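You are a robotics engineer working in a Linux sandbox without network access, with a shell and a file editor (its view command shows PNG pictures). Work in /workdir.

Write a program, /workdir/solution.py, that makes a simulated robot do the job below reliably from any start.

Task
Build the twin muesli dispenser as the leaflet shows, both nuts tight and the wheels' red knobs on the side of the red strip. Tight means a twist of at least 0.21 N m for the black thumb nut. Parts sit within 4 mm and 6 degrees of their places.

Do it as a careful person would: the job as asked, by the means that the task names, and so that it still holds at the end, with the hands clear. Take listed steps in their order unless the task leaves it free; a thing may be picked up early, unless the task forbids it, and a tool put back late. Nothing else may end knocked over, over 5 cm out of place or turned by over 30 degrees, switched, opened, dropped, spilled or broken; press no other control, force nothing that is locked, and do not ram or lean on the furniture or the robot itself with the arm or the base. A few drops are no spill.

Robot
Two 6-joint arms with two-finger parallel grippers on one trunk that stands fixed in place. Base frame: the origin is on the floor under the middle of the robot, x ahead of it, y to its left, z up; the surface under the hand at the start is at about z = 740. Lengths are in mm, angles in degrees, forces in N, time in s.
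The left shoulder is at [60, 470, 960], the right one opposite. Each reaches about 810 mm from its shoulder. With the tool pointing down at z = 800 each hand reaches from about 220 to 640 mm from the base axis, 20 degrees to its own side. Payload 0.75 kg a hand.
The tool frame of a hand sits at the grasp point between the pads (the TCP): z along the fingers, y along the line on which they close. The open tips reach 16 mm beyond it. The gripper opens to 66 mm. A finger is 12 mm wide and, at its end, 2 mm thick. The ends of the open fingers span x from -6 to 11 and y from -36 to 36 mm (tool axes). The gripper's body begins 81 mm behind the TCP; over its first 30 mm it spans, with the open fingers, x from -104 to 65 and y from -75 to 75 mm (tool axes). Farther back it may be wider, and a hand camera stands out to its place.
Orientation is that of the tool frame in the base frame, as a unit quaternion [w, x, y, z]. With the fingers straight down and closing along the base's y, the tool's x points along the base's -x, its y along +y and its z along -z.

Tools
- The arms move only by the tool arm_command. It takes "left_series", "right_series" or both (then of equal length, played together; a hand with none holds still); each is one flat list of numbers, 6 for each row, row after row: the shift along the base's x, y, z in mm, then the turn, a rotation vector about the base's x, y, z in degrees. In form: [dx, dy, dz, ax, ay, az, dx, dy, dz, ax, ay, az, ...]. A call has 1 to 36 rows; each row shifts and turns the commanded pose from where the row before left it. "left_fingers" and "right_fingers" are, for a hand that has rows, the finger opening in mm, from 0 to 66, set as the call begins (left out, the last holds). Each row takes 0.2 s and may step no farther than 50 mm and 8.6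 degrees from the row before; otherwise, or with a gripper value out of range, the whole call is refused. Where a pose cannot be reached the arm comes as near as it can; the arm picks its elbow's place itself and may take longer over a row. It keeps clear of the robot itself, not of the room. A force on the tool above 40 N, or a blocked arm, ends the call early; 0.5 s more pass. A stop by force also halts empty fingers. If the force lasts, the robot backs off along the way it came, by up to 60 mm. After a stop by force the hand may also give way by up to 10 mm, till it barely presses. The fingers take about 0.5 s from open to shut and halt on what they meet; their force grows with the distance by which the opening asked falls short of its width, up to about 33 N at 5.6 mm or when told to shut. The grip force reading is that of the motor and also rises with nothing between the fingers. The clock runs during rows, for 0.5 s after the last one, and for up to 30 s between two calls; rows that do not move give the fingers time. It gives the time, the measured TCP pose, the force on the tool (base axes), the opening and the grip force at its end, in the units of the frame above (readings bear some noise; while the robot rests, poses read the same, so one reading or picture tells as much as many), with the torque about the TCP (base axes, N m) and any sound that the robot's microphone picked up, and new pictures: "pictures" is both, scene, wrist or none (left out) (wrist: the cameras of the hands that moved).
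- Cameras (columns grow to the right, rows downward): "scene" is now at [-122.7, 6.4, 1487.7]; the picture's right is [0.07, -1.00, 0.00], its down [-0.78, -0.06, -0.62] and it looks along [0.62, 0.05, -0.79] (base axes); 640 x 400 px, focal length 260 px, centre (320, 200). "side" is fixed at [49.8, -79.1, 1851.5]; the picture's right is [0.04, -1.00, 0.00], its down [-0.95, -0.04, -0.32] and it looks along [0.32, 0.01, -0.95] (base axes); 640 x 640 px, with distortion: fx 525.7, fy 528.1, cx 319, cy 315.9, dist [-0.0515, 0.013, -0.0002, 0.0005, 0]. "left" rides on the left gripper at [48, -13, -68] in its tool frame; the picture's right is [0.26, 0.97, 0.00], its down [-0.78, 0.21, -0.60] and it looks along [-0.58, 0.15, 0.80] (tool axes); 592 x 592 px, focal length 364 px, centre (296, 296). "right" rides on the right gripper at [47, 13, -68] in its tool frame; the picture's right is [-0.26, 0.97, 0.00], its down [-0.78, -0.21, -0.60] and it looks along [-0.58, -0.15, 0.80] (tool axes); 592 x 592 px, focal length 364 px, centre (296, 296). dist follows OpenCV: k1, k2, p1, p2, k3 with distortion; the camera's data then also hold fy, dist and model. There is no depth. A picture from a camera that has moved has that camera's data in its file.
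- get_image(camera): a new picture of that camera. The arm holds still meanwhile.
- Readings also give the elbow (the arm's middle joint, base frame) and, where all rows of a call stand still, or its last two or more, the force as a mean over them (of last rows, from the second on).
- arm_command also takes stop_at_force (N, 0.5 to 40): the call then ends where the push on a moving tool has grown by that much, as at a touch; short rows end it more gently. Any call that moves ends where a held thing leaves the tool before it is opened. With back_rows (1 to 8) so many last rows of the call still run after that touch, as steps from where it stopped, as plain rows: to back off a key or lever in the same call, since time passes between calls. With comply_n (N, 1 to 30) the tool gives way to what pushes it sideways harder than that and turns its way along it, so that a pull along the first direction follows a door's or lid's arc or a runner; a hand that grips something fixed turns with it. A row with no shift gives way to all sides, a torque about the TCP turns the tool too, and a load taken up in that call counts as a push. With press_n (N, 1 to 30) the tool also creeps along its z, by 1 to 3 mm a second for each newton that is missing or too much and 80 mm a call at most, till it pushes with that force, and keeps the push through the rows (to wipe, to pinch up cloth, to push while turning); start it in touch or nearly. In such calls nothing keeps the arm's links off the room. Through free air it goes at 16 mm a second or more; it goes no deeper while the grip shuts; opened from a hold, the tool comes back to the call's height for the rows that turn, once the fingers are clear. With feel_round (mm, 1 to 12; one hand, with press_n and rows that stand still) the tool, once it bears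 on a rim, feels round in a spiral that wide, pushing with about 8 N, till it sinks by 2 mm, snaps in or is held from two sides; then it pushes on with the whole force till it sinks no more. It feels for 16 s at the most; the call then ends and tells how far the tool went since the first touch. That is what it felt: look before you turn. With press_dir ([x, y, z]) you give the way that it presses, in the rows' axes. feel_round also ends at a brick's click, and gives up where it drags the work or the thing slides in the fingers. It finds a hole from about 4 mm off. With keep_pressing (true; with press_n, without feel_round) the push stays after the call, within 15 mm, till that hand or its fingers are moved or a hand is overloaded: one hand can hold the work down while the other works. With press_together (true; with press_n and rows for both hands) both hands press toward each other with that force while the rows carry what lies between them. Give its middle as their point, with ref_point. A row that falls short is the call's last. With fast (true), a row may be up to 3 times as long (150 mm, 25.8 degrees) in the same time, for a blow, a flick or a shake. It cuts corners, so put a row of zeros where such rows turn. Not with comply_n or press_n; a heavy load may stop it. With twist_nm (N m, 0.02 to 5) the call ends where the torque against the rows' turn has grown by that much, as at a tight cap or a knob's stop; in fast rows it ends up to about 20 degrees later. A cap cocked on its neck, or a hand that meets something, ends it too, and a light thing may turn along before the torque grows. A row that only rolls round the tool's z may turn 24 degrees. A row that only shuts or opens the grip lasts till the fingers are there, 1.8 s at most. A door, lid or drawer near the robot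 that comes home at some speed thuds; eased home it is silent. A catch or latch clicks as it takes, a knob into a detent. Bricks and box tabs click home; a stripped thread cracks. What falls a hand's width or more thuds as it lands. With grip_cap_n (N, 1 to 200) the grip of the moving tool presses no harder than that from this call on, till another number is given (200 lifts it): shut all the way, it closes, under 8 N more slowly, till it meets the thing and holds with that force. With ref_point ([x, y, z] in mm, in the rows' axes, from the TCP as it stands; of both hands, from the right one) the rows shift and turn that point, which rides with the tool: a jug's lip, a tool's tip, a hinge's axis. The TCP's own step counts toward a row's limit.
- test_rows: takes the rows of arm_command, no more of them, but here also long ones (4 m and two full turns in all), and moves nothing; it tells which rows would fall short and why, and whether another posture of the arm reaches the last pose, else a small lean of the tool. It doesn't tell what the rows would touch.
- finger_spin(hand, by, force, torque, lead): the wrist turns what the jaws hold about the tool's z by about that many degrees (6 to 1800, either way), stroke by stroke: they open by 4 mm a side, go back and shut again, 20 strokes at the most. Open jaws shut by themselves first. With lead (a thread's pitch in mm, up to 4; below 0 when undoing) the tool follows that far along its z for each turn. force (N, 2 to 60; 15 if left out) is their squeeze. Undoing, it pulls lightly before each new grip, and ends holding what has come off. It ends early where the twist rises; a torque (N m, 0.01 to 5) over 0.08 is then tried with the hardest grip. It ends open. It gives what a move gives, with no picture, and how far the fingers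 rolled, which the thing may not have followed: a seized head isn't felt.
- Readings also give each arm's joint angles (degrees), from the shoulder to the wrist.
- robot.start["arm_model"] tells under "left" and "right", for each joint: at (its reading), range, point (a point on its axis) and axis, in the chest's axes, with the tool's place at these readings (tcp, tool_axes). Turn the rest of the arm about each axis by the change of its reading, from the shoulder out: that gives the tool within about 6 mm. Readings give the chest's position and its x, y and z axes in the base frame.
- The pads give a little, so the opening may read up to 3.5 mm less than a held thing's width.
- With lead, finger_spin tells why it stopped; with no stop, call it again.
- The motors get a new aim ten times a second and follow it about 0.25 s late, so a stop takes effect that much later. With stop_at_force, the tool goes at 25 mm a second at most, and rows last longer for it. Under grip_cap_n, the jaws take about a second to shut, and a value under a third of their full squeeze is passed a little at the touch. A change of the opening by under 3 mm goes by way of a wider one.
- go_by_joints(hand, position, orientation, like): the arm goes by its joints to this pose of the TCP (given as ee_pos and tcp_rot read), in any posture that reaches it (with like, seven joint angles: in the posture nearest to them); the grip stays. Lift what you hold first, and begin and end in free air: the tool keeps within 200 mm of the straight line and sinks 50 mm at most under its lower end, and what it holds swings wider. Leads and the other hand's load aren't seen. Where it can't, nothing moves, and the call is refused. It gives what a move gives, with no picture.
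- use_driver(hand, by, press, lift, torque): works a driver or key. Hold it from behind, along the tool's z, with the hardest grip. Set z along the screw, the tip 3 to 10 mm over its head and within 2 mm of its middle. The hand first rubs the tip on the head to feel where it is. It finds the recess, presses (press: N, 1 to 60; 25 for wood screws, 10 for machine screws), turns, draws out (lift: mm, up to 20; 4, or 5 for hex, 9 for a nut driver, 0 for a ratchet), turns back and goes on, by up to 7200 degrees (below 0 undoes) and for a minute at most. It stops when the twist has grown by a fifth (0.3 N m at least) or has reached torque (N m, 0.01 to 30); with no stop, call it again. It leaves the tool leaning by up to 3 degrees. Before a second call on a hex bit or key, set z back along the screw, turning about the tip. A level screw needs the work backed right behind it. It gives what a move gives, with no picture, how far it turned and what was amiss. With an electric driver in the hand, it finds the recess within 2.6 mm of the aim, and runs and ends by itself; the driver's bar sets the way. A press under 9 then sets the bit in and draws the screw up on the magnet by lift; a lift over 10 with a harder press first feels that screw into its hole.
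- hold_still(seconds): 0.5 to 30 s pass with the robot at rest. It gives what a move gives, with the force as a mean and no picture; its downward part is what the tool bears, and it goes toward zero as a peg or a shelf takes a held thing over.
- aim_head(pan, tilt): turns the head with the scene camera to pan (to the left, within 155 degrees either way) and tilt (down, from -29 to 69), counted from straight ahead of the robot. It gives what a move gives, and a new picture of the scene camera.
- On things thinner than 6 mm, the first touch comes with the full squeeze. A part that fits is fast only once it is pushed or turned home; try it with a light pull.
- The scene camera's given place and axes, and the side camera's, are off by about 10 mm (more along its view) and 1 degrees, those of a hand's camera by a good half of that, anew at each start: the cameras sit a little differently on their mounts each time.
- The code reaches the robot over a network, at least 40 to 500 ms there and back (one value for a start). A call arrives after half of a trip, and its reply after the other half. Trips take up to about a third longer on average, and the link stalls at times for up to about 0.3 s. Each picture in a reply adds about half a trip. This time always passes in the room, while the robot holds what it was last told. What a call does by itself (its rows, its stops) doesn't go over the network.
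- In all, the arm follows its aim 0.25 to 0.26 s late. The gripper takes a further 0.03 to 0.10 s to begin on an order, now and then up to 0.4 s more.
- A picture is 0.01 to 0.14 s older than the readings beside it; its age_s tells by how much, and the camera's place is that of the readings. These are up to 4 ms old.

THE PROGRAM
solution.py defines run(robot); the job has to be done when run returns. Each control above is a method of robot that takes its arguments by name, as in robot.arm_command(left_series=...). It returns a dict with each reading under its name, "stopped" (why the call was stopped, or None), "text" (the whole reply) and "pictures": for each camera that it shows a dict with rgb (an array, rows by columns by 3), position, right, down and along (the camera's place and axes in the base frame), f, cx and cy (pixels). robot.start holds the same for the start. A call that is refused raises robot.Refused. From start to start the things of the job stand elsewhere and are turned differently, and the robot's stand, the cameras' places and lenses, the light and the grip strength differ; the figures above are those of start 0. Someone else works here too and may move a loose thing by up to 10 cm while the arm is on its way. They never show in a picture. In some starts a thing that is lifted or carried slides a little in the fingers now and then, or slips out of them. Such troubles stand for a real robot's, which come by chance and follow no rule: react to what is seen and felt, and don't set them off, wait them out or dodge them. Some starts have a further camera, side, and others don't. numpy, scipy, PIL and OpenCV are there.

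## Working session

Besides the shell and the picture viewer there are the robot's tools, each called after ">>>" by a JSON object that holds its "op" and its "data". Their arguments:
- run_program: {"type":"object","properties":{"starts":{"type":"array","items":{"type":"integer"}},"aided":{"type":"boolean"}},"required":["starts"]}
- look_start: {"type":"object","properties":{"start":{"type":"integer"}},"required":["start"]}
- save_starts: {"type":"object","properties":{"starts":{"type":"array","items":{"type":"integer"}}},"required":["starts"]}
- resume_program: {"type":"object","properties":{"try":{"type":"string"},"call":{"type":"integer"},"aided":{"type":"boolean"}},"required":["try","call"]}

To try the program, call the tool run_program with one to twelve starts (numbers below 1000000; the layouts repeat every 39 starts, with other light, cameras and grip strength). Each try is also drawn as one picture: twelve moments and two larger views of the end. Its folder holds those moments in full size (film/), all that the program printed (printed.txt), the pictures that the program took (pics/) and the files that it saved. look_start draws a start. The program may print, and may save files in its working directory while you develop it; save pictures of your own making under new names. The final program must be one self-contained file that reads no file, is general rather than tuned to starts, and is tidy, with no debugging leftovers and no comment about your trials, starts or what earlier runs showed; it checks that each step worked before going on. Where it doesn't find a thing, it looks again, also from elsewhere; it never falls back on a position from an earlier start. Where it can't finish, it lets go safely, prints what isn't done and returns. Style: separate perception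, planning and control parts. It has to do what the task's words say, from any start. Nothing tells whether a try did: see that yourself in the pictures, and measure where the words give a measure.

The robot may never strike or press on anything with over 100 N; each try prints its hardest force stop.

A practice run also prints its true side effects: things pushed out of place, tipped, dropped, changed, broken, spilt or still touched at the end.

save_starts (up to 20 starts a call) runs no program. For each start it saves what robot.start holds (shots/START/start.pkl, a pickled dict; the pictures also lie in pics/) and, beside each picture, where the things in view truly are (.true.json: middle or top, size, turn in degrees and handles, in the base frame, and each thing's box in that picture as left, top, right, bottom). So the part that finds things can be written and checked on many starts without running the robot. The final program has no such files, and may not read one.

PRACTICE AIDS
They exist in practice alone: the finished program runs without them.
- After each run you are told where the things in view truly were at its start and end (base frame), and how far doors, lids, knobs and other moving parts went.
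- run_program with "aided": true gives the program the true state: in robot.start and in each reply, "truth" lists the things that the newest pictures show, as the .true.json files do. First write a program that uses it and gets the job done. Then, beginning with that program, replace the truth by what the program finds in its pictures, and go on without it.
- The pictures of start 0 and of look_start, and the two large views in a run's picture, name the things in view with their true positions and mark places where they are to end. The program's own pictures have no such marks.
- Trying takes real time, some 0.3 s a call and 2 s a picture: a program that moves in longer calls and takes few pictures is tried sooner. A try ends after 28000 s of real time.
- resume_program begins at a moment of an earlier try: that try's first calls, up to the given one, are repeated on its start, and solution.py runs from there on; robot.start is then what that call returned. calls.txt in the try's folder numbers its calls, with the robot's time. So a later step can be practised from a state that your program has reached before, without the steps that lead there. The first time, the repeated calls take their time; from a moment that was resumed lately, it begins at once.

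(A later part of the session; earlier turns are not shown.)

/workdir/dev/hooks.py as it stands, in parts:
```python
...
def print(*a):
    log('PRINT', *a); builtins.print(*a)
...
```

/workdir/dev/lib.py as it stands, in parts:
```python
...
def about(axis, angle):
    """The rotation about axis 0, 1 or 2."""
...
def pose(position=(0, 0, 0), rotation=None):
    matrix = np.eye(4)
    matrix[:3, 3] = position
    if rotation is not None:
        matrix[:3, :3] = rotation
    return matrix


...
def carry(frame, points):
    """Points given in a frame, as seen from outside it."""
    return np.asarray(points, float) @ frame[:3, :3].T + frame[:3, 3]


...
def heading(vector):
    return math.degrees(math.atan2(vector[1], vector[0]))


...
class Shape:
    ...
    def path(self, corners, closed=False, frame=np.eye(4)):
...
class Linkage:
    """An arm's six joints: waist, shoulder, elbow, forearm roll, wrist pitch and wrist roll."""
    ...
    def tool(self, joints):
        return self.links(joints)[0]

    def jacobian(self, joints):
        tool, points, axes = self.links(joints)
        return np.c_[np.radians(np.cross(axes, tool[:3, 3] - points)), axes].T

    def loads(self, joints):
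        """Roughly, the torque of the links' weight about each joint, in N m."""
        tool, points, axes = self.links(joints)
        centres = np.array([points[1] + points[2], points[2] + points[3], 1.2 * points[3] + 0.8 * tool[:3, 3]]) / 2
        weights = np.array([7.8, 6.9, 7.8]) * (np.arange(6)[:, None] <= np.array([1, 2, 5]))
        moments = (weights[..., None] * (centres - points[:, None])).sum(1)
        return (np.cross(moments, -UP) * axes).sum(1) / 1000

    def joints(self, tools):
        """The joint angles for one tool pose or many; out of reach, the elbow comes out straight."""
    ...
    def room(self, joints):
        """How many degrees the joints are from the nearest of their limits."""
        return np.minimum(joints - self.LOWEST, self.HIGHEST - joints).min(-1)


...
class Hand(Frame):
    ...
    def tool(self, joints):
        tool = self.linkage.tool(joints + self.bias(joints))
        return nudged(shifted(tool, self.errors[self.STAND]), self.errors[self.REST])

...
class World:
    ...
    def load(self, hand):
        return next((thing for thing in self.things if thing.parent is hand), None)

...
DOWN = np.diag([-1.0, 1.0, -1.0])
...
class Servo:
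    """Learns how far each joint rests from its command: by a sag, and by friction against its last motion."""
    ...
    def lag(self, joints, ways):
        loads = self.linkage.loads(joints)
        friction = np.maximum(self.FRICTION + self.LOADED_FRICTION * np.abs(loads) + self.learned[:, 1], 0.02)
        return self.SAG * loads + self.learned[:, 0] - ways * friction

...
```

```bash
cd /workdir && cat > tmp/sv2.py <<'E'
import pickle, sys; sys.path.insert(0,'dev')
from lib import *
np.set_printoptions(linewidth=220, suppress=True, precision=2, floatmode='fixed', sign=' ')
for d in pickle.load(open('runs/009_start6/servo.pkl','rb')):
    n,side,start,aim,reached,ways,learned=d
    if side!=-1: continue
    lk=Linkage(side); s=Servo(lk); s.learned=learned; c=aim-s.lag(aim,ways); s0=Servo(lk)
    print(n,'mv',aim-start,'lag-nominal',reached-c-s0.lag(aim,ways))
E
python tmp/sv2.py; grep -n "series\|rows" runs/011_start4/calls.txt | head -3; python - <<'E'
import pickle
st=pickle.load(open('/workdir/shots/4/start.pkl','rb')); print(st.keys()); print(st['text'][:1500])
E
```

```text
2 mv [ 59.57 -40.33  37.36  -0.11   2.05  59.34] lag-nominal [-0.04 -0.23  0.13 -0.00  0.10 -0.15]
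6 mv [-51.80  35.50 -28.25  -0.10  -7.13   8.19] lag-nominal [-0.08  0.00 -0.08  0.03 -0.03  0.06]
7 mv [ 51.97 -35.45  28.31  -0.03   7.25  -8.29] lag-nominal [ 0.18  0.05 -0.07 -0.04  0.33 -0.06]
12 mv [-42.57  -1.87  12.64   3.00 -10.70  17.73] lag-nominal [ 0.02 -0.13  0.06  0.08 -0.03  0.29]
13 mv [  5.72  27.71  11.11 -14.95 -39.44  66.23] lag-nominal [ 0.18  0.20  0.03  0.05  0.03  0.18]
14 mv [-0.55  4.29  0.60 -1.77 -5.15  1.54] lag-nominal [-0.02  0.18 -0.09 -0.01 -0.27  0.32]
15 mv [-0.72  4.78  0.40 -2.05 -4.60  1.62] lag-nominal [-0.05 -0.07  0.20  0.01 -0.17  0.13]
16 mv [ 0.04  0.22 -0.30  0.05 -0.00  0.08] lag-nominal [ 0.15 -0.14  0.11  0.11 -0.04  0.13]
18 mv [-0.00 -5.06 -0.64  2.27  5.48 -2.79] lag-nominal [ 0.14 -0.06 -0.16  0.06  0.30 -0.07]
19 mv [-10.64  28.72 -53.55  15.28  15.54 -89.46] lag-nominal [-0.14  0.07 -0.25  0.35 -0.23 -0.22]
20 mv [ 0.20  0.88  0.33 -0.19 -1.12  0.24] lag-nominal [ 0.03  0.03 -0.06  0.01 -0.29  0.19]
21 mv [ 0.08  0.45 -0.07  0.11 -0.39 -0.10] lag-nominal [ 0.02  0.12 -0.31  0.19 -0.20 -0.21]
25 mv [ 0.05 -6.80  1.41  0.02  5.40 -0.00] lag-nominal [ 0.19 -0.32  0.01  0.05  0.15  0.17]
26 mv [ 48.20 -53.94  27.93  -1.91  36.32   4.75] lag-nominal [-0.04 -0.02  0.22 -0.12 -0.01 -0.05]
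40 mv [-42.14  63.75 -42.27  -1.46 -56.32   0.68] lag-nominal [-0.04  0.11 -0.41  0.05  0.16  0.06]
41 mv [-0.33  5.67 -5.98  0.03  0.15 -0.49] lag-nominal [ 0.06 -0.14 -0.40  0.03  0.45 -0.31]
42 mv [-0.19  6.58 -8.06  0.47  1.63 -0.32] lag-nominal [ 0.15 -0.04 -0.84 -0.03  0.50 -0.18]
43 mv [-0.11 -0.08  0.43  0.12 -0.03 -0.18] lag-nominal [-0.06 -0.18 -0.31  0.42  0.12 -0.63]
44 mv [ 0.19 -0.05 -0.02 -0.43  0.01  0.44] lag-nominal [ 0.06 -0.21 -0.70 -0.23  0.27  0.18]
46 mv [ 0.00 -2.44 -1.08  0.26  3.51 -0.34] lag-nominal [ 0.02 -0.25 -0.42 -0.09  0.10  0.11]
47 mv [ 14.56 -29.39  32.03 -32.00  36.75  93.52] lag-nominal [ 0.09 -0.06  0.15  0.08 -0.12  0.40]
48 mv [-0.11  0.63  0.11 -0.77 -1.06  1.03] lag-nominal [-0.00  0.08  0.31  0.39 -0.02 -0.09]
49 mv [-0.02  0.09  0.54 -0.29 -0.62  0.80] lag-nominal [-0.01 -0.04  0.23  0.32 -0.24 -0.06]
50 mv [-0.02  0.10  0.12  0.00  0.13  0.15] lag-nominal [ 0.00  0.08  0.15  0.43  0.34  0.23]
54 mv [ 3.76 -4.15 -2.28  2.55  7.04 -1.60] lag-nominal [ 0.15 -0.54  0.04  0.42  0.06 -0.22]
55 mv [  24.27  -49.83   19.47   34.81   22.13 -104.22] lag-nominal [ 0.06 -0.03  0.20  0.26  0.17 -0.10]
71 mv [-62.18  50.06 -13.71  -4.92 -44.31  33.70] lag-nominal [-0.10 -0.07  0.16  0.06 -0.32 -0.17]
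72 mv [-0.25  4.15 -0.69 -0.18 -3.10  0.49] lag-nominal [ 0.05 -0.22  0.12 -0.11 -0.21  0.20]
73 mv [-0.44  4.00 -1.00 -0.17 -2.97 -0.11] lag-nominal [ 0.05 -0.36  0.17 -0.12 -0.31 -0.13]
74 mv [-0.00  0.19 -0.03  0.02  0.05 -0.05] lag-nominal [ 0.10 -0.05  0.06  0.29  0.14 -0.23]
75 mv [ 0.00 -0.28  0.13 -0.18  0.01  0.11] lag-nominal [ 0.07 -0.51  0.28 -0.09 -0.29  0.15]
77 mv [ 0.00 -3.52 -0.21  0.52  3.70 -0.73] lag-nominal [ 0.03 -0.23 -0.13  0.17  0.38  0.15]
dict_keys(['stopped', 'text', 'time', 'left_ee_pos', 'left_tcp_rot', 'left_wrist_force', 'left_ft_torque', 'left_opening', 'left_finger_force', 'left_joint angles', 'left_elbow', 'right_ee_pos', 'right_tcp_rot', 'right_wrist_force', 'right_ft_torque', 'right_opening', 'right_finger_force', 'right_joint angles', 'right_elbow', 'chest position', 'chest axes', 'head pan, tilt', 'pictures', 'arm_model'])
time: 0.0
left_ee_pos: [281.6, 63.3, 1061.4]
left_tcp_rot: [-0.004, 0.003, 1.0, 0.008]
left_wrist_force: [-0.6, 0.2, 0.3]
left_ft_torque: [-0.04, 0.02, 0.0]
left_opening: 65.8
left_finger_force: 0.1
left_joint angles: [61.4, 22.7, 0.0, 58.2, 0.0, 100.2, 61.1]
left_elbow: [143.2, 318.7, 1213.6]
right_ee_pos: [296.4, -192.6, 1099.2]
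right_tcp_rot: [-0.004, -0.002, 1.0, -0.005]
right_wrist_force: [0.1, -0.1, 0.2]
right_ft_torque: [0.01, 0.04, 0.0]
right_opening: 65.9
right_finger_force: 0.1
right_joint angles: [49.6, 2.1, 0.0, 80.0, 0.0, 98.8, 49.3]
right_elbow: [107.0, -415.9, 1258.7]
chest position: [-0.1, -0.1, 960.1]
chest axes: [[1.0, -0.0004, 0.0], [0.0004, 1.0, 0.0], [0.0, 0.0, 1.0]]
head pan, tilt: [-15.2, 57.6]
```

```bash
cd /workdir && cat > tmp/sv3.py <<'E'
import pickle, sys, glob; sys.path.insert(0,'dev')
from lib import *
np.set_printoptions(linewidth=220, suppress=True, precision=2, floatmode='fixed', sign=' ')
S=[]
for f in sorted(glob.glob('runs/009*/servo.pkl')):
    D=pickle.load(open(f,'rb'))
    for sd in (-1,1):
        lk=Linkage(sd); seq=[]
        for n,side,start,aim,reached,ways,learned in D:
            if side!=sd: continue
            s=Servo(lk); s.learned=learned; c=aim-s.lag(aim,ways)
            ok=((reached-start)*ways>0.06)
            seq.append(dict(n=n,y=reached-c,w=ways,ok=ok,ld=lk.loads(aim),Ji=np.linalg.inv(lk.jacobian(aim)),tr=np.linalg.norm(aim-start),mv=np.abs(aim-start),q=aim))
        S.append(seq)
pickle.dump(S,open('tmp/servo_seq.pkl','wb'))
A=[d for s in S for d in s]
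R=np.full((len(A),6),np.nan)
for j in range(6):
    I=[i for i,d in enumerate(A) if d['ok'][j] and d['mv'][j]>0.5]
    X=np.array([[A[i]['ld'][j],-A[i]['w'][j],-A[i]['w'][j]*abs(A[i]['ld'][j]),1] for i in I]); y=np.array([A[i]['y'][j] for i in I])
    c=np.linalg.lstsq(X,y,rcond=1e-6)[0]; R[I,j]=y-X@c; print(j,len(I),c,np.nanstd(R[:,j]))
    out=[];k=0
    for s in S:
        I2=[i for i in I if k<=i<k+len(s)]; k+=len(s)
        X2=np.array([[1,-A[i]['w'][j]] for i in I2]); c2=np.linalg.lstsq(X2,R[I2,j],rcond=None)[0]; out.append(c2)
    print('   per arm sag',np.array(out)[:,0],'fric',np.array(out)[:,1])
m=~np.isnan(R).any(1); print(m.sum()); print(np.corrcoef(R[m].T))
C=np.array([np.linalg.inv(A[i]['Ji'])@R[i] for i in np.nonzero(m)[0]]); print('cart sd',C.std(0)); print(np.corrcoef(C.T))
for j in range(6):
    a=np.array([(R[i,j],R[i+1,j],A[i+1]['tr']) for i in range(len(A)-1) if not np.isnan(R[i,j]+R[i+1,j])])
    print(j,'ac small',np.corrcoef(a[a[:,2]<15,:2].T)[0,1].round(2),(a[:,2]<15).sum(),'large',np.corrcoef(a[a[:,2]>=15,:2].T)[0,1].round(2))
E
python tmp/sv3.py
```

```text
0 180 [ 0.00  0.11  0.00 -0.02] 0.183358940135378
   per arm sag [ 0.03  0.03 -0.01  0.02 -0.17 -0.02  0.03  0.14] fric [ 0.02  0.03  0.00  0.03  0.01 -0.15 -0.06  0.07]
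1 304 [ 0.18  0.12  0.11 -0.07] 0.2202952300073843
   per arm sag [ 0.08  0.03 -0.06 -0.07  0.05 -0.12  0.09  0.11] fric [ 0.02 -0.01  0.01  0.01 -0.03  0.03 -0.04 -0.02]
2 320 [ 0.15  0.60 -0.09  0.00] 0.3808499826498859
   per arm sag [ 0.09 -0.07  0.22 -0.02 -0.16  0.05 -0.14 -0.25] fric [ 0.03 -0.04  0.00 -0.06  0.15  0.14 -0.04 -0.07]
3 176 [ 0.88  0.07  0.04  0.01] 0.19175916981309923
   per arm sag [ 0.02 -0.01  0.05 -0.06  0.01 -0.04  0.07 -0.08] fric [-0.11  0.01 -0.03  0.06  0.02 -0.01  0.05  0.01]
4 346 [ 0.14  0.16 -0.05  0.04] 0.26901034788957406
   per arm sag [-0.08 -0.00 -0.13 -0.05  0.18  0.07 -0.01  0.17] fric [ 0.00 -0.02  0.03  0.02 -0.00  0.01 -0.07  0.04]
5 212 [ 0.00  0.10  0.00 -0.04] 0.2729636568644548
   per arm sag [ 0.03  0.07  0.04  0.02 -0.15 -0.13  0.03  0.06] fric [-0.03 -0.04  0.02 -0.02  0.00  0.00  0.03  0.01]
84
[[ 1.00  0.13 -0.01 -0.51  0.01  0.73]
 [ 0.13  1.00 -0.62  0.05  0.32  0.21]
 [-0.01 -0.62  1.00  0.11 -0.69 -0.19]
 [-0.51  0.05  0.11  1.00 -0.06 -0.66]
 [ 0.01  0.32 -0.69 -0.06  1.00  0.08]
 [ 0.73  0.21 -0.19 -0.66  0.08  1.00]]
cart sd [ 0.94  1.06  1.29  0.16  0.17  0.17]
[[ 1.00  0.13  0.17 -0.11 -0.31 -0.14]
 [ 0.13  1.00 -0.12 -0.11  0.15  0.13]
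 [ 0.17 -0.12  1.00 -0.12 -0.49  0.08]
 [-0.11 -0.11 -0.12  1.00 -0.05 -0.03]
 [-0.31  0.15 -0.49 -0.05  1.00  0.04]
 [-0.14  0.13  0.08 -0.03  0.04  1.00]]
0 ac small 0.62 25 large 0.29
1 ac small 0.59 104 large 0.21
2 ac small 0.64 113 large 0.25
3 ac small 0.33 40 large 0.01
4 ac small 0.5 135 large 0.27
5 ac small 0.53 41 large 0.27
```

```bash
cd /workdir && cat > tmp/sv4.py <<'E'
import pickle, sys, glob; sys.path.insert(0,'dev')
from lib import *
np.set_printoptions(linewidth=220, suppress=True, precision=2, floatmode='fixed', sign=' ')
SAG=np.array([0,.18,.15,.5,.14,0]); FR=np.array([.11,.12,.5,.1,.14,.1]); LF=np.array([0,.11,0,0,0,0])
rows=[]
for f in sorted(glob.glob('runs/009*/servo.pkl')):
    D=pickle.load(open(f,'rb')); prev=None
    for n,side,start,aim,reached,ways,learned in D:
        lk=Linkage(side); s=Servo(lk); s.learned=learned; c=aim-s.lag(aim,ways); ease=aim-s.lag(aim,0); ld=lk.loads(aim)
        r=reached-c-(SAG*ld-ways*(FR+LF*abs(ld))); ok=(reached-start)*ways>0.06
        if prev and prev[0]==n-1 and prev[1]==side:
            P=[lk.tool(x)[:3,3] for x in (prev[2],prev[3],c)]
            L=np.linalg.norm(P[0]-P[1])+np.linalg.norm(P[1]-P[2]); same=ways==prev[6]
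            rows.append((L,np.where(ok&prev[5],r-prev[4],np.nan),same,np.linalg.norm(lk.tool(aim)[:3,3]-lk.tool(start)[:3,3])))
        prev=(n,side,c,ease,r,ok,ways)
L=np.array([r[0] for r in rows]); E=np.array([r[1] for r in rows]); SM=np.array([r[2] for r in rows]); M=np.array([r[3] for r in rows])
for lo,hi in (0,6),(6,10),(10,14),(14,20),(20,40),(40,100),(100,2000):
    m=(L>=lo)&(L<hi); print(lo,hi,m.sum(),np.sqrt(np.nanmean(E[m]**2,0)),'same',np.sqrt(np.nanmean(np.where(SM,E,np.nan)[m]**2,0)))
for lo,hi in (0,1.5),(1.5,3),(3,6),(6,14),(14,40),(40,2000):
    m=(M>=lo)&(M<hi); print('move',lo,hi,m.sum(),np.sqrt(np.nanmean(E[m]**2,0)))
E
python tmp/sv4.py 2>&1 | grep -v Warn
```

```text
  m=(L>=lo)&(L<hi); print(lo,hi,m.sum(),np.sqrt(np.nanmean(E[m]**2,0)),'same',np.sqrt(np.nanmean(np.where(SM,E,np.nan)[m]**2,0)))
0 6 2 [  nan   nan  0.59   nan  0.26   nan] same [  nan   nan  0.20   nan  0.26   nan]
6 10 21 [ 0.09  0.18  0.31  0.14  0.24  0.19] same [ 0.08  0.08  0.15  0.15  0.24  0.15]
10 14 33 [ 0.08  0.26  0.51  0.18  0.29  0.25] same [ 0.05  0.11  0.22  0.12  0.13  0.18]
14 20 80 [ 0.14  0.19  0.55  0.21  0.31  0.26] same [ 0.16  0.15  0.26  0.21  0.23  0.23]
20 40 145 [ 0.10  0.23  0.49  0.25  0.30  0.25] same [ 0.10  0.16  0.27  0.24  0.26  0.20]
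40 100 44 [ 0.14  0.23  0.50  0.26  0.27  0.29] same [ 0.13  0.23  0.34  0.21  0.27  0.26]
100 2000 83 [ 0.22  0.27  0.37  0.24  0.27  0.29] same [ 0.17  0.32  0.38  0.25  0.26  0.29]
move 0 1.5 71 [ 0.12  0.22  0.68  0.28  0.33  0.35]
move 1.5 3 81 [ 0.12  0.21  0.54  0.21  0.33  0.25]
move 3 6 53 [ 0.12  0.29  0.43  0.18  0.30  0.23]
move 6 14 42 [ 0.07  0.23  0.48  0.16  0.27  0.21]
move 14 40 76 [ 0.12  0.20  0.40  0.27  0.24  0.25]
move 40 2000 85 [ 0.22  0.26  0.36  0.24  0.27  0.30]
```

```bash
cd /workdir && cat dev/util.py dev/t_plan.py && cat > tmp/reach.py <<'E'
import sys; sys.path.insert(0,'dev')
from util import *
from lib import *
import json
for s in range(29):
    tr=json.load(open(f'shots/{s}/pics/000_scene.true.json'))
    tr=tr if isinstance(tr,list) else tr.get('things')
    b=[t for t in tr if t['name']=='dispenser base']
    if not b: print(s,'none'); continue
    b=b[0]; B=pose((*b['centre'][:2],740),about(2,b['turn'] if 'turn' in b else b['yaw']))
    out=[]
    for off in (-135,135):
        p=carry(B,(off,0,103.8+18+30))
        out.append(max(Linkage(sd).room(Linkage(sd).joints(pose(p,DOWN))*np.array([1,1,1,1,1,0])) for sd in (1,-1)))
    print(s,b['centre'],round(heading(B[:3,0])),np.round(out))
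E
python tmp/reach.py
```

```text
import pickle,glob,sys,time
from lib import *
np.set_printoptions(linewidth=200,suppress=True,precision=2)
NAMES={'dispenser base':BASE,'wooden yoke':YOKE,'portion cup':CUP,'black pillar':PILLAR,'wheel chamber':CHAMBER,'paddle wheel':WHEEL,'clear hopper':HOPPER,'hopper lid':LID,'black thumb nut':NUT}
def truth_pose(t):
    n=NAMES[t['name']].name;T=pose((*t['centre'][:2],740),about(2,t['yaw']))
    return T@pose({'wheel':(0,10,18.4),'base':(0,.7,0)}.get(n,(0,0,0)))
def report(W,truth):
    out=[]
    for th in W.things:
        c=[truth_pose(t) for t in truth if NAMES[t['name']] is th.kind]
        if not c: continue
        if not th.located: out.append(th.kind.name+':NONE');continue
        P=th.placement();T=min(c,key=lambda T:np.linalg.norm((T-P)[:2,3]));p=th.kind.yaw_period(np.eye(4))
        B=[truth_pose(t) for t in truth if t['name']=='dispenser base'][0];off=(W.base.placement()-B)[:2,3]
        d=np.linalg.norm((P-T)[:2,3]-off);e=wrapped(heading(P[:,0])-heading(T[:,0]),p) if p else 0
        if not th.sure or d>5 or abs(e)>3: out.append('%s%s %.0f/%.0f°'%('' if th.sure else '?',th.kind.name,d,e))
    return out
from util import *
def setup(k):
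    st=pickle.load(open(f'/workdir/shots/{k}/start.pkl','rb'));W=World(st)
    import json
    truth={}
    for f in glob.glob(f'/workdir/shots/{k}/pics/*.true.json'):
        j=json.load(open(f));j=j['things'] if isinstance(j,dict) else j
        for t in j: truth[(t['name'],*t['centre'])]=t
    for t in truth.values():
        th=[x for x in W.all(NAMES[t['name']]) if not x.located][0];th.local=truth_pose(t);th.located=th.sure=True
    lf=W.all(LEAFLET)[0];LF={0:(647,-23,-3),1:(669,-55,7),10:(694,-26,8),11:(711,138,5),13:(686,-84,7),14:(746,-33,0),18:(752,49,-8),21:(611,62,7),24:(642,24,8),25:(676,161,3),27:(717,-6,-2),5:(695,-5,1)}
    x,y,a=LF.get(k,(max([640]+[t.local[0,3]+65 for t in W.things if t.located and abs(t.local[1,3])<230]),0,0));lf.local=pose((x,y,740),about(2,a));lf.located=True
    return W

def goals(W):
    out=[];done=set()
    for step in STEPS:
        for off in step.offsets:
            g=Goal(pose((off,0,step.height)),[spun(1,a) for a in range(0,360,15)] if step.kind is WHEEL else step.kind.twins(),step,W.base)
            ths=[t for t in W.all(step.kind) if t.located and t not in done]
            if not ths: continue
            oth=[o for o in step.offsets if o!=off]
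            def d(t,o): return np.linalg.norm(t.centre()-carry(W.base.local,(o,0,0)))**2
            th=ths[0] if len(ths)==1 or d(ths[0],off)+d(ths[1],oth[0])<d(ths[1],off)+d(ths[0],oth[0]) else ths[1]
            done.add(th);out.append((th,g))
    return out
def main(k):
    W=setup(k);P=Planner(W);txt='%2d b%s '%(k,np.r_[W.base.local[:2,3],heading(W.base.local[:,0])].round().astype(int));t0=time.time()
    G=goals(W);sv={t:t.local for t,g in G};awk=[]
    for th,g in G:
        a,b=P.standing(th),P.destination(th,g)
        if not transfer(a,b,14): awk.append((th,g,b))
        th.local=g.placement()
    for t in sv:t.local=sv[t]
    for rnd in range(2):
        for th,g,b in list(awk):
            st=P.relay(th,P.standing(th),b)
            if st: th.local=st.local;awk.remove((th,g,b));txt+=' R'+th.kind.name[:2]
    for th,g in G:
        a,b=P.standing(th),P.destination(th,g);tr=transfer(a,b)
        if not tr:
            st=P.relay(th,a,b)
            if st: th.local=st.local;txt+=' r'+th.kind.name[:2];tr=transfer(P.standing(th),b)
        if not tr: txt+=' FAIL %s %s pick %s(%.0f) place %s;'%(th.kind.name,th.centre()[:2].round(),bool(transfer(a,a)),min(x.min() for x in a.strains.values()),bool(transfer(b,b)))
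        elif tr.cost>8: txt+=' %s:%.0f'%(th.kind.name,tr.cost)
        th.local=g.placement()
    print(txt,'%.0fs'%(time.time()-t0),flush=True)
if __name__=='__main__':
    for a in sys.argv[1:]: main(int(a))
0 [411.0, -42.0, 801.0] -87 [34. 43.]
1 [468.0, -55.0, 801.0] -90 [20. 37.]
2 [419.0, -29.0, 801.0] -91 [33. 42.]
3 [464.0, -55.0, 801.0] -92 [20. 38.]
4 [436.0, 26.0, 801.0] -89 [39. 31.]
5 [497.0, 57.0, 801.0] -91 [32.  4.]
6 [474.0, 55.0, 801.0] -83 [39.  8.]
7 [466.0, -33.0, 801.0] -84 [28. 32.]
8 [486.0, -59.0, 801.0] -91 [ 8. 35.]
9 [482.0, 30.0, 801.0] -90 [32. 22.]
10 [519.0, -77.0, 801.0] 120 [-12.   8.]
11 [563.0, 50.0, 801.0] 92 [-12.  15.]
12 [479.0, 47.0, 801.0] -90 [34. 19.]
13 [462.0, -53.0, 801.0] 93 [37. 23.]
14 [523.0, -15.0, 801.0] 88 [22.  5.]
15 [481.0, 36.0, 801.0] -89 [33. 21.]
16 [459.0, -32.0, 801.0] -90 [27. 36.]
17 [475.0, 30.0, 801.0] -93 [32. 25.]
18 [509.0, 138.0, 801.0] -88 [ 39. -12.]
19 [469.0, -33.0, 801.0] -89 [25. 34.]
20 [470.0, 25.0, 801.0] -90 [33. 26.]
21 [376.0, 105.0, 801.0] -97 [52. 29.]
22 [417.0, -35.0, 801.0] -88 [34. 42.]
23 [421.0, -72.0, 801.0] -83 [29. 43.]
24 [469.0, 55.0, 801.0] 62 [29. 22.]
25 [477.0, 114.0, 801.0] -94 [ 40. -12.]
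26 [466.0, 56.0, 801.0] -87 [39. 19.]
27 [483.0, 21.0, 801.0] -89 [31. 23.]
28 [432.0, -7.0, 801.0] -90 [35. 37.]
```

```bash
cd /workdir; wc -l src/*.py dev/*.py; cat src/00_head.py src/10_geometry.py src/20_shape.py
```

```text
    22 src/00_head.py
    96 src/10_geometry.py
   142 src/20_shape.py
   167 src/25_parts.py
    41 src/27_kinds.py
   267 src/30_edges.py
   167 src/32_survey.py
    65 src/35_linkage.py
   174 src/40_belief.py
   178 src/45_world.py
    80 src/50_grips.py
   227 src/55_planner.py
   150 src/60_arm.py
   216 src/70_job.py
     2 dev/build.py
    60 dev/bundle.py
    64 dev/calib.py
    42 dev/errm.py
    25 dev/fing.py
    47 dev/fing2.py
    29 dev/fric.py
    83 dev/hooks.py
  1992 dev/lib.py
     7 dev/mk_leaf.py
    67 dev/parts_param.py
    26 dev/t_col.py
    59 dev/t_ekf.py
    10 dev/t_leaf.py
    49 dev/t_plan.py
    22 dev/t_scene.py
    25 dev/t_survey.py
    27 dev/t_why.py
    12 dev/t_world.py
    18 dev/util.py
    36 dev/x_servo.py
  4694 total
"""Builds the twin muesli dispenser with a two-armed robot.

Perception finds the parts with the head's camera and measures them with the hands' cameras; the
same measurements calibrate the arms. Planning picks a hand, a grip and a free path for each part.
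Control drives the soft joints onto their aims, and the job checks each step before the next.
"""

import functools
import itertools
import math
from dataclasses import dataclass, field

import cv2
import numpy as np
from scipy.linalg import block_diag
from scipy.spatial import ConvexHull
from scipy.spatial.transform import Rotation

TABLE = 740.0
UP = np.array([0.0, 0.0, 1.0])


# ---------------------------------------------------------------------------
# Geometry: a pose is a 4 x 4 matrix, lengths are in mm and angles in degrees
# ---------------------------------------------------------------------------

def turn(vector):
    """The rotation matrix of a rotation vector."""
    return Rotation.from_rotvec(np.array(vector, float), degrees=True).as_matrix()


def turn_vector(matrix):
    return Rotation.from_matrix(matrix).as_rotvec(degrees=True)


def about(axis, angle):
    """The rotation about axis 0, 1 or 2."""
    c, s = math.cos(math.radians(angle)), math.sin(math.radians(angle))
    i, j = (axis + 1) % 3, (axis + 2) % 3
    matrix = np.eye(3)
    matrix[i, i], matrix[i, j], matrix[j, i], matrix[j, j] = c, -s, s, c
    return matrix


def pose(position=(0, 0, 0), rotation=None):
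    matrix = np.eye(4)
    matrix[:3, 3] = position
    if rotation is not None:
        matrix[:3, :3] = rotation
    return matrix


def inverse(frame):
    return pose(-frame[:3, :3].T @ frame[:3, 3], frame[:3, :3].T)


def carry(frame, points):
    """Points given in a frame, as seen from outside it."""
    return np.asarray(points, float) @ frame[:3, :3].T + frame[:3, 3]


def nudged(frame, step):
    """The frame shifted by step[:3] and turned about its own origin by step[3:]."""
    return pose(frame[:3, 3] + step[:3], turn(step[3:]) @ frame[:3, :3])


def step_between(start, end):
    return np.r_[end[:3, 3] - start[:3, 3], turn_vector(end[:3, :3] @ start[:3, :3].T)]


def lever(offset):
    """The matrix that takes a frame's small step to the step of a point at this offset from its origin."""
    matrix = np.eye(6)
    matrix[:3, 3:] = np.radians(np.cross(np.eye(3), offset)).T
    return matrix


def both(rotation):
    """The matrix that turns both halves of a step."""
    return np.kron(np.eye(2), rotation)


def shifted(frame, shift):
    return pose(frame[:3, 3] + shift, frame[:3, :3])


def raised(frame, height):
    return shifted(frame, height * UP)


def spun(axis, angle):
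    return pose(rotation=about(axis, angle))


def unit(vectors):
    vectors = np.asarray(vectors, float)
    return vectors / np.maximum(np.linalg.norm(vectors, axis=-1, keepdims=True), 1e-9)


def pointing(start, end):
    """A frame at the start whose z axis points to the end."""
    x, y, z = unit(end - start)
    return pose(start, about(2, heading((x, y))) @ about(1, heading((z, math.hypot(x, y)))))


def heading(vector):
    return math.degrees(math.atan2(vector[1], vector[0]))


def lean(frame):
    """The angle between the frame's z axis and the vertical."""
    return math.degrees(math.acos(np.clip(frame[2, 2], -1, 1)))


def wrapped(angle, period=360.0):
    return (angle + period / 2) % period - period / 2


# ---------------------------------------------------------------------------
# Models of the things: convex solids, and the edges that a camera can see
# ---------------------------------------------------------------------------

MAT, WHITE, BLACK, RED, WOOD, STEEL, CLEAR, UNKNOWN = range(8)


def wireframe(corners, faces, spacing=6.0):
    """Points along the edges of a convex solid."""
    corners = corners[ConvexHull(corners).vertices]
    touching = (np.abs(corners @ faces[:, :3].T + faces[:, 3]) < 0.05).astype(int)
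    points = [corners]
    for i, j in zip(*np.nonzero(np.triu(touching @ touching.T >= 2, 1))):
        count = math.ceil(np.linalg.norm(corners[j] - corners[i]) / spacing)
        points.append(np.linspace(corners[i], corners[j], count + 1)[1:-1])
    points = np.vstack(points)
    return points[np.unique(np.rint(points / 2.5), axis=0, return_index=True)[1]]


def pair(half):
    return -half, half


class Shape:
    """A rigid thing, made of convex solids."""

    def __init__(self, spacing=2.5):
        self.spacing = spacing
        self.solids, self.materials, self.cones = [], [], []
        self.points, self.tangents = np.zeros((0, 3)), np.zeros((0, 3))

    def solid(self, corners, material):
        self.solids.append(np.array(corners, float))
        self.materials.append(material)

    def block(self, xs, ys, zs, material, frame=np.eye(4)):
        self.solid(carry(frame, list(itertools.product(xs, ys, zs))), material)

    def drum(self, radii, heights, material, bore=None, frame=np.eye(4), outline=True):
        """A cylinder or cone along z, hollow if the radii of a bore are given."""
        count = 16
        angles = np.linspace(0, 2 * np.pi, count + 1)

        def rim(radius, z):
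            return carry(frame, np.c_[radius * np.cos(angles), radius * np.sin(angles), np.full(count + 1, z)])

        outer = [rim(r, z) for r, z in zip(radii, heights)]
        if bore is None:
            self.solid(np.vstack(outer), material)
        else:
            inner = [rim(r / math.cos(np.pi / count), z) for r, z in zip(bore, heights)]
            for k in range(count):
                self.solid(np.vstack([ring[k:k + 2] for ring in outer + inner]), material)
        if outline:
            self.cones.append((frame, radii, heights))

    def path(self, corners, closed=False, frame=np.eye(4)):
        corners = carry(frame, corners)
        if closed:
            corners = np.vstack([corners, corners[:1]])
        for a, b in zip(corners, corners[1:]):
            count = max(1, int(np.linalg.norm(b - a) / self.spacing))
            shares = (np.arange(count)[:, None] + 0.5) / count
            self._add(a + shares * (b - a), np.tile(unit(b - a), (count, 1)))

    def rectangle(self, xs, ys, z):
        self.path([(xs[0], ys[0], z), (xs[1], ys[0], z), (xs[1], ys[1], z), (xs[0], ys[1], z)], closed=True)

    def uprights(self, xs, ys, zs):
        for x, y in itertools.product(xs, ys):
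            self.path([(x, y, zs[0]), (x, y, zs[1])])

    def circle(self, radius, z, frame=np.eye(4)):
        count = max(14, int(2 * np.pi * radius / self.spacing))
        a = np.arange(count) * 2 * np.pi / count
        self._add(carry(frame, np.c_[radius * np.cos(a), radius * np.sin(a), np.full(count, z)]),
                  np.c_[-np.sin(a), np.cos(a), np.zeros(count)] @ frame[:3, :3].T)

    def _add(self, points, tangents):
        self.points = np.vstack([self.points, points])
        self.tangents = np.vstack([self.tangents, tangents])

    def finish(self):
        faces = [np.unique(ConvexHull(s).equations.round(4), axis=0) for s in self.solids]
        self.skin = np.vstack([wireframe(s, f) for s, f in zip(self.solids, faces)])
        self.planes = np.vstack(faces)
        self.first_plane = np.cumsum([0] + [len(f) for f in faces[:-1]])
        self.materials = np.array(self.materials)
        self.corners = np.vstack(self.solids)
        self.hull = self.corners[ConvexHull(self.corners).vertices]
        self.low, self.high = self.corners.min(0), self.corners.max(0)
        self.middle = (self.low + self.high) / 2
        self.radius = np.linalg.norm(self.corners - self.middle, axis=1).max()
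        return self

    def edges(self, eye):
        """Points and tangents of the fixed edges, and of the round sides' outlines as seen from the eye."""
        points, tangents = [self.points], [self.tangents]
        for frame, (r0, r1), (z0, z1) in self.cones:
            x, y, z = carry(inverse(frame), eye)
            share = (r0 + (r1 - r0) * (z - z0) / (z1 - z0)) / max(math.hypot(x, y), 1e-6)
            if abs(share) > 0.95:
                continue
            count = max(1, int((z1 - z0) / self.spacing))
            for angle in math.atan2(y, x) + math.acos(share) * np.array([-1, 1]):
                c, s = math.cos(angle), math.sin(angle)
                a, b = carry(frame, [(r0 * c, r0 * s, z0), (r1 * c, r1 * s, z1)])
                points.append(a + (np.arange(count)[:, None] + 0.5) / count * (b - a))
                tangents.append(np.tile(unit(b - a), (count, 1)))
        return np.vstack(points), np.vstack(tangents)

    def cast(self, eye, rays, margin=0.0, tinted=False):
        """Distance and material of the first opaque solid along each unit ray, the solids grown by the margin.

        If tinted, a clear solid counts where there is no opaque one.
        """
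        depth, material = np.full(len(rays), np.inf), np.full(len(rays), UNKNOWN)
        towards = self.middle - eye
        near = np.nonzero(towards @ towards - (rays @ towards) ** 2 < (self.radius + abs(margin) + 1) ** 2)[0]
        if len(near) == 0:
            return depth, material
        gaps = (margin - self.planes[:, 3] - self.planes[:, :3] @ eye).astype(np.float32)[:, None]
        slopes = (self.planes[:, :3] @ rays[near].T).astype(np.float32)
        slopes[np.abs(slopes) < 1e-7] = 1e-7
        crossing = gaps / slopes
        enter = np.maximum.reduceat(np.where(slopes < 0, crossing, 0), self.first_plane)
        leave = np.minimum.reduceat(np.where(slopes > 0, crossing, np.inf), self.first_plane)
        enter[enter >= leave] = np.inf
        clear = (self.materials == CLEAR)[:, None]
        if not tinted:
            enter[clear[:, 0]] = np.inf
        first = (enter + 1e4 * clear).argmin(0)
        depth[near] = enter[first, np.arange(len(near))]
        material[near] = np.where(np.isfinite(depth[near]), self.materials[first], UNKNOWN)
        return depth, material

    def clearance(self, points):
        """A lower bound of each point's distance from the solids; below zero inside them."""
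        heights = self.planes[:, :3] @ points.T + self.planes[:, 3:]
        return np.maximum.reduceat(heights, self.first_plane).min(0)
```

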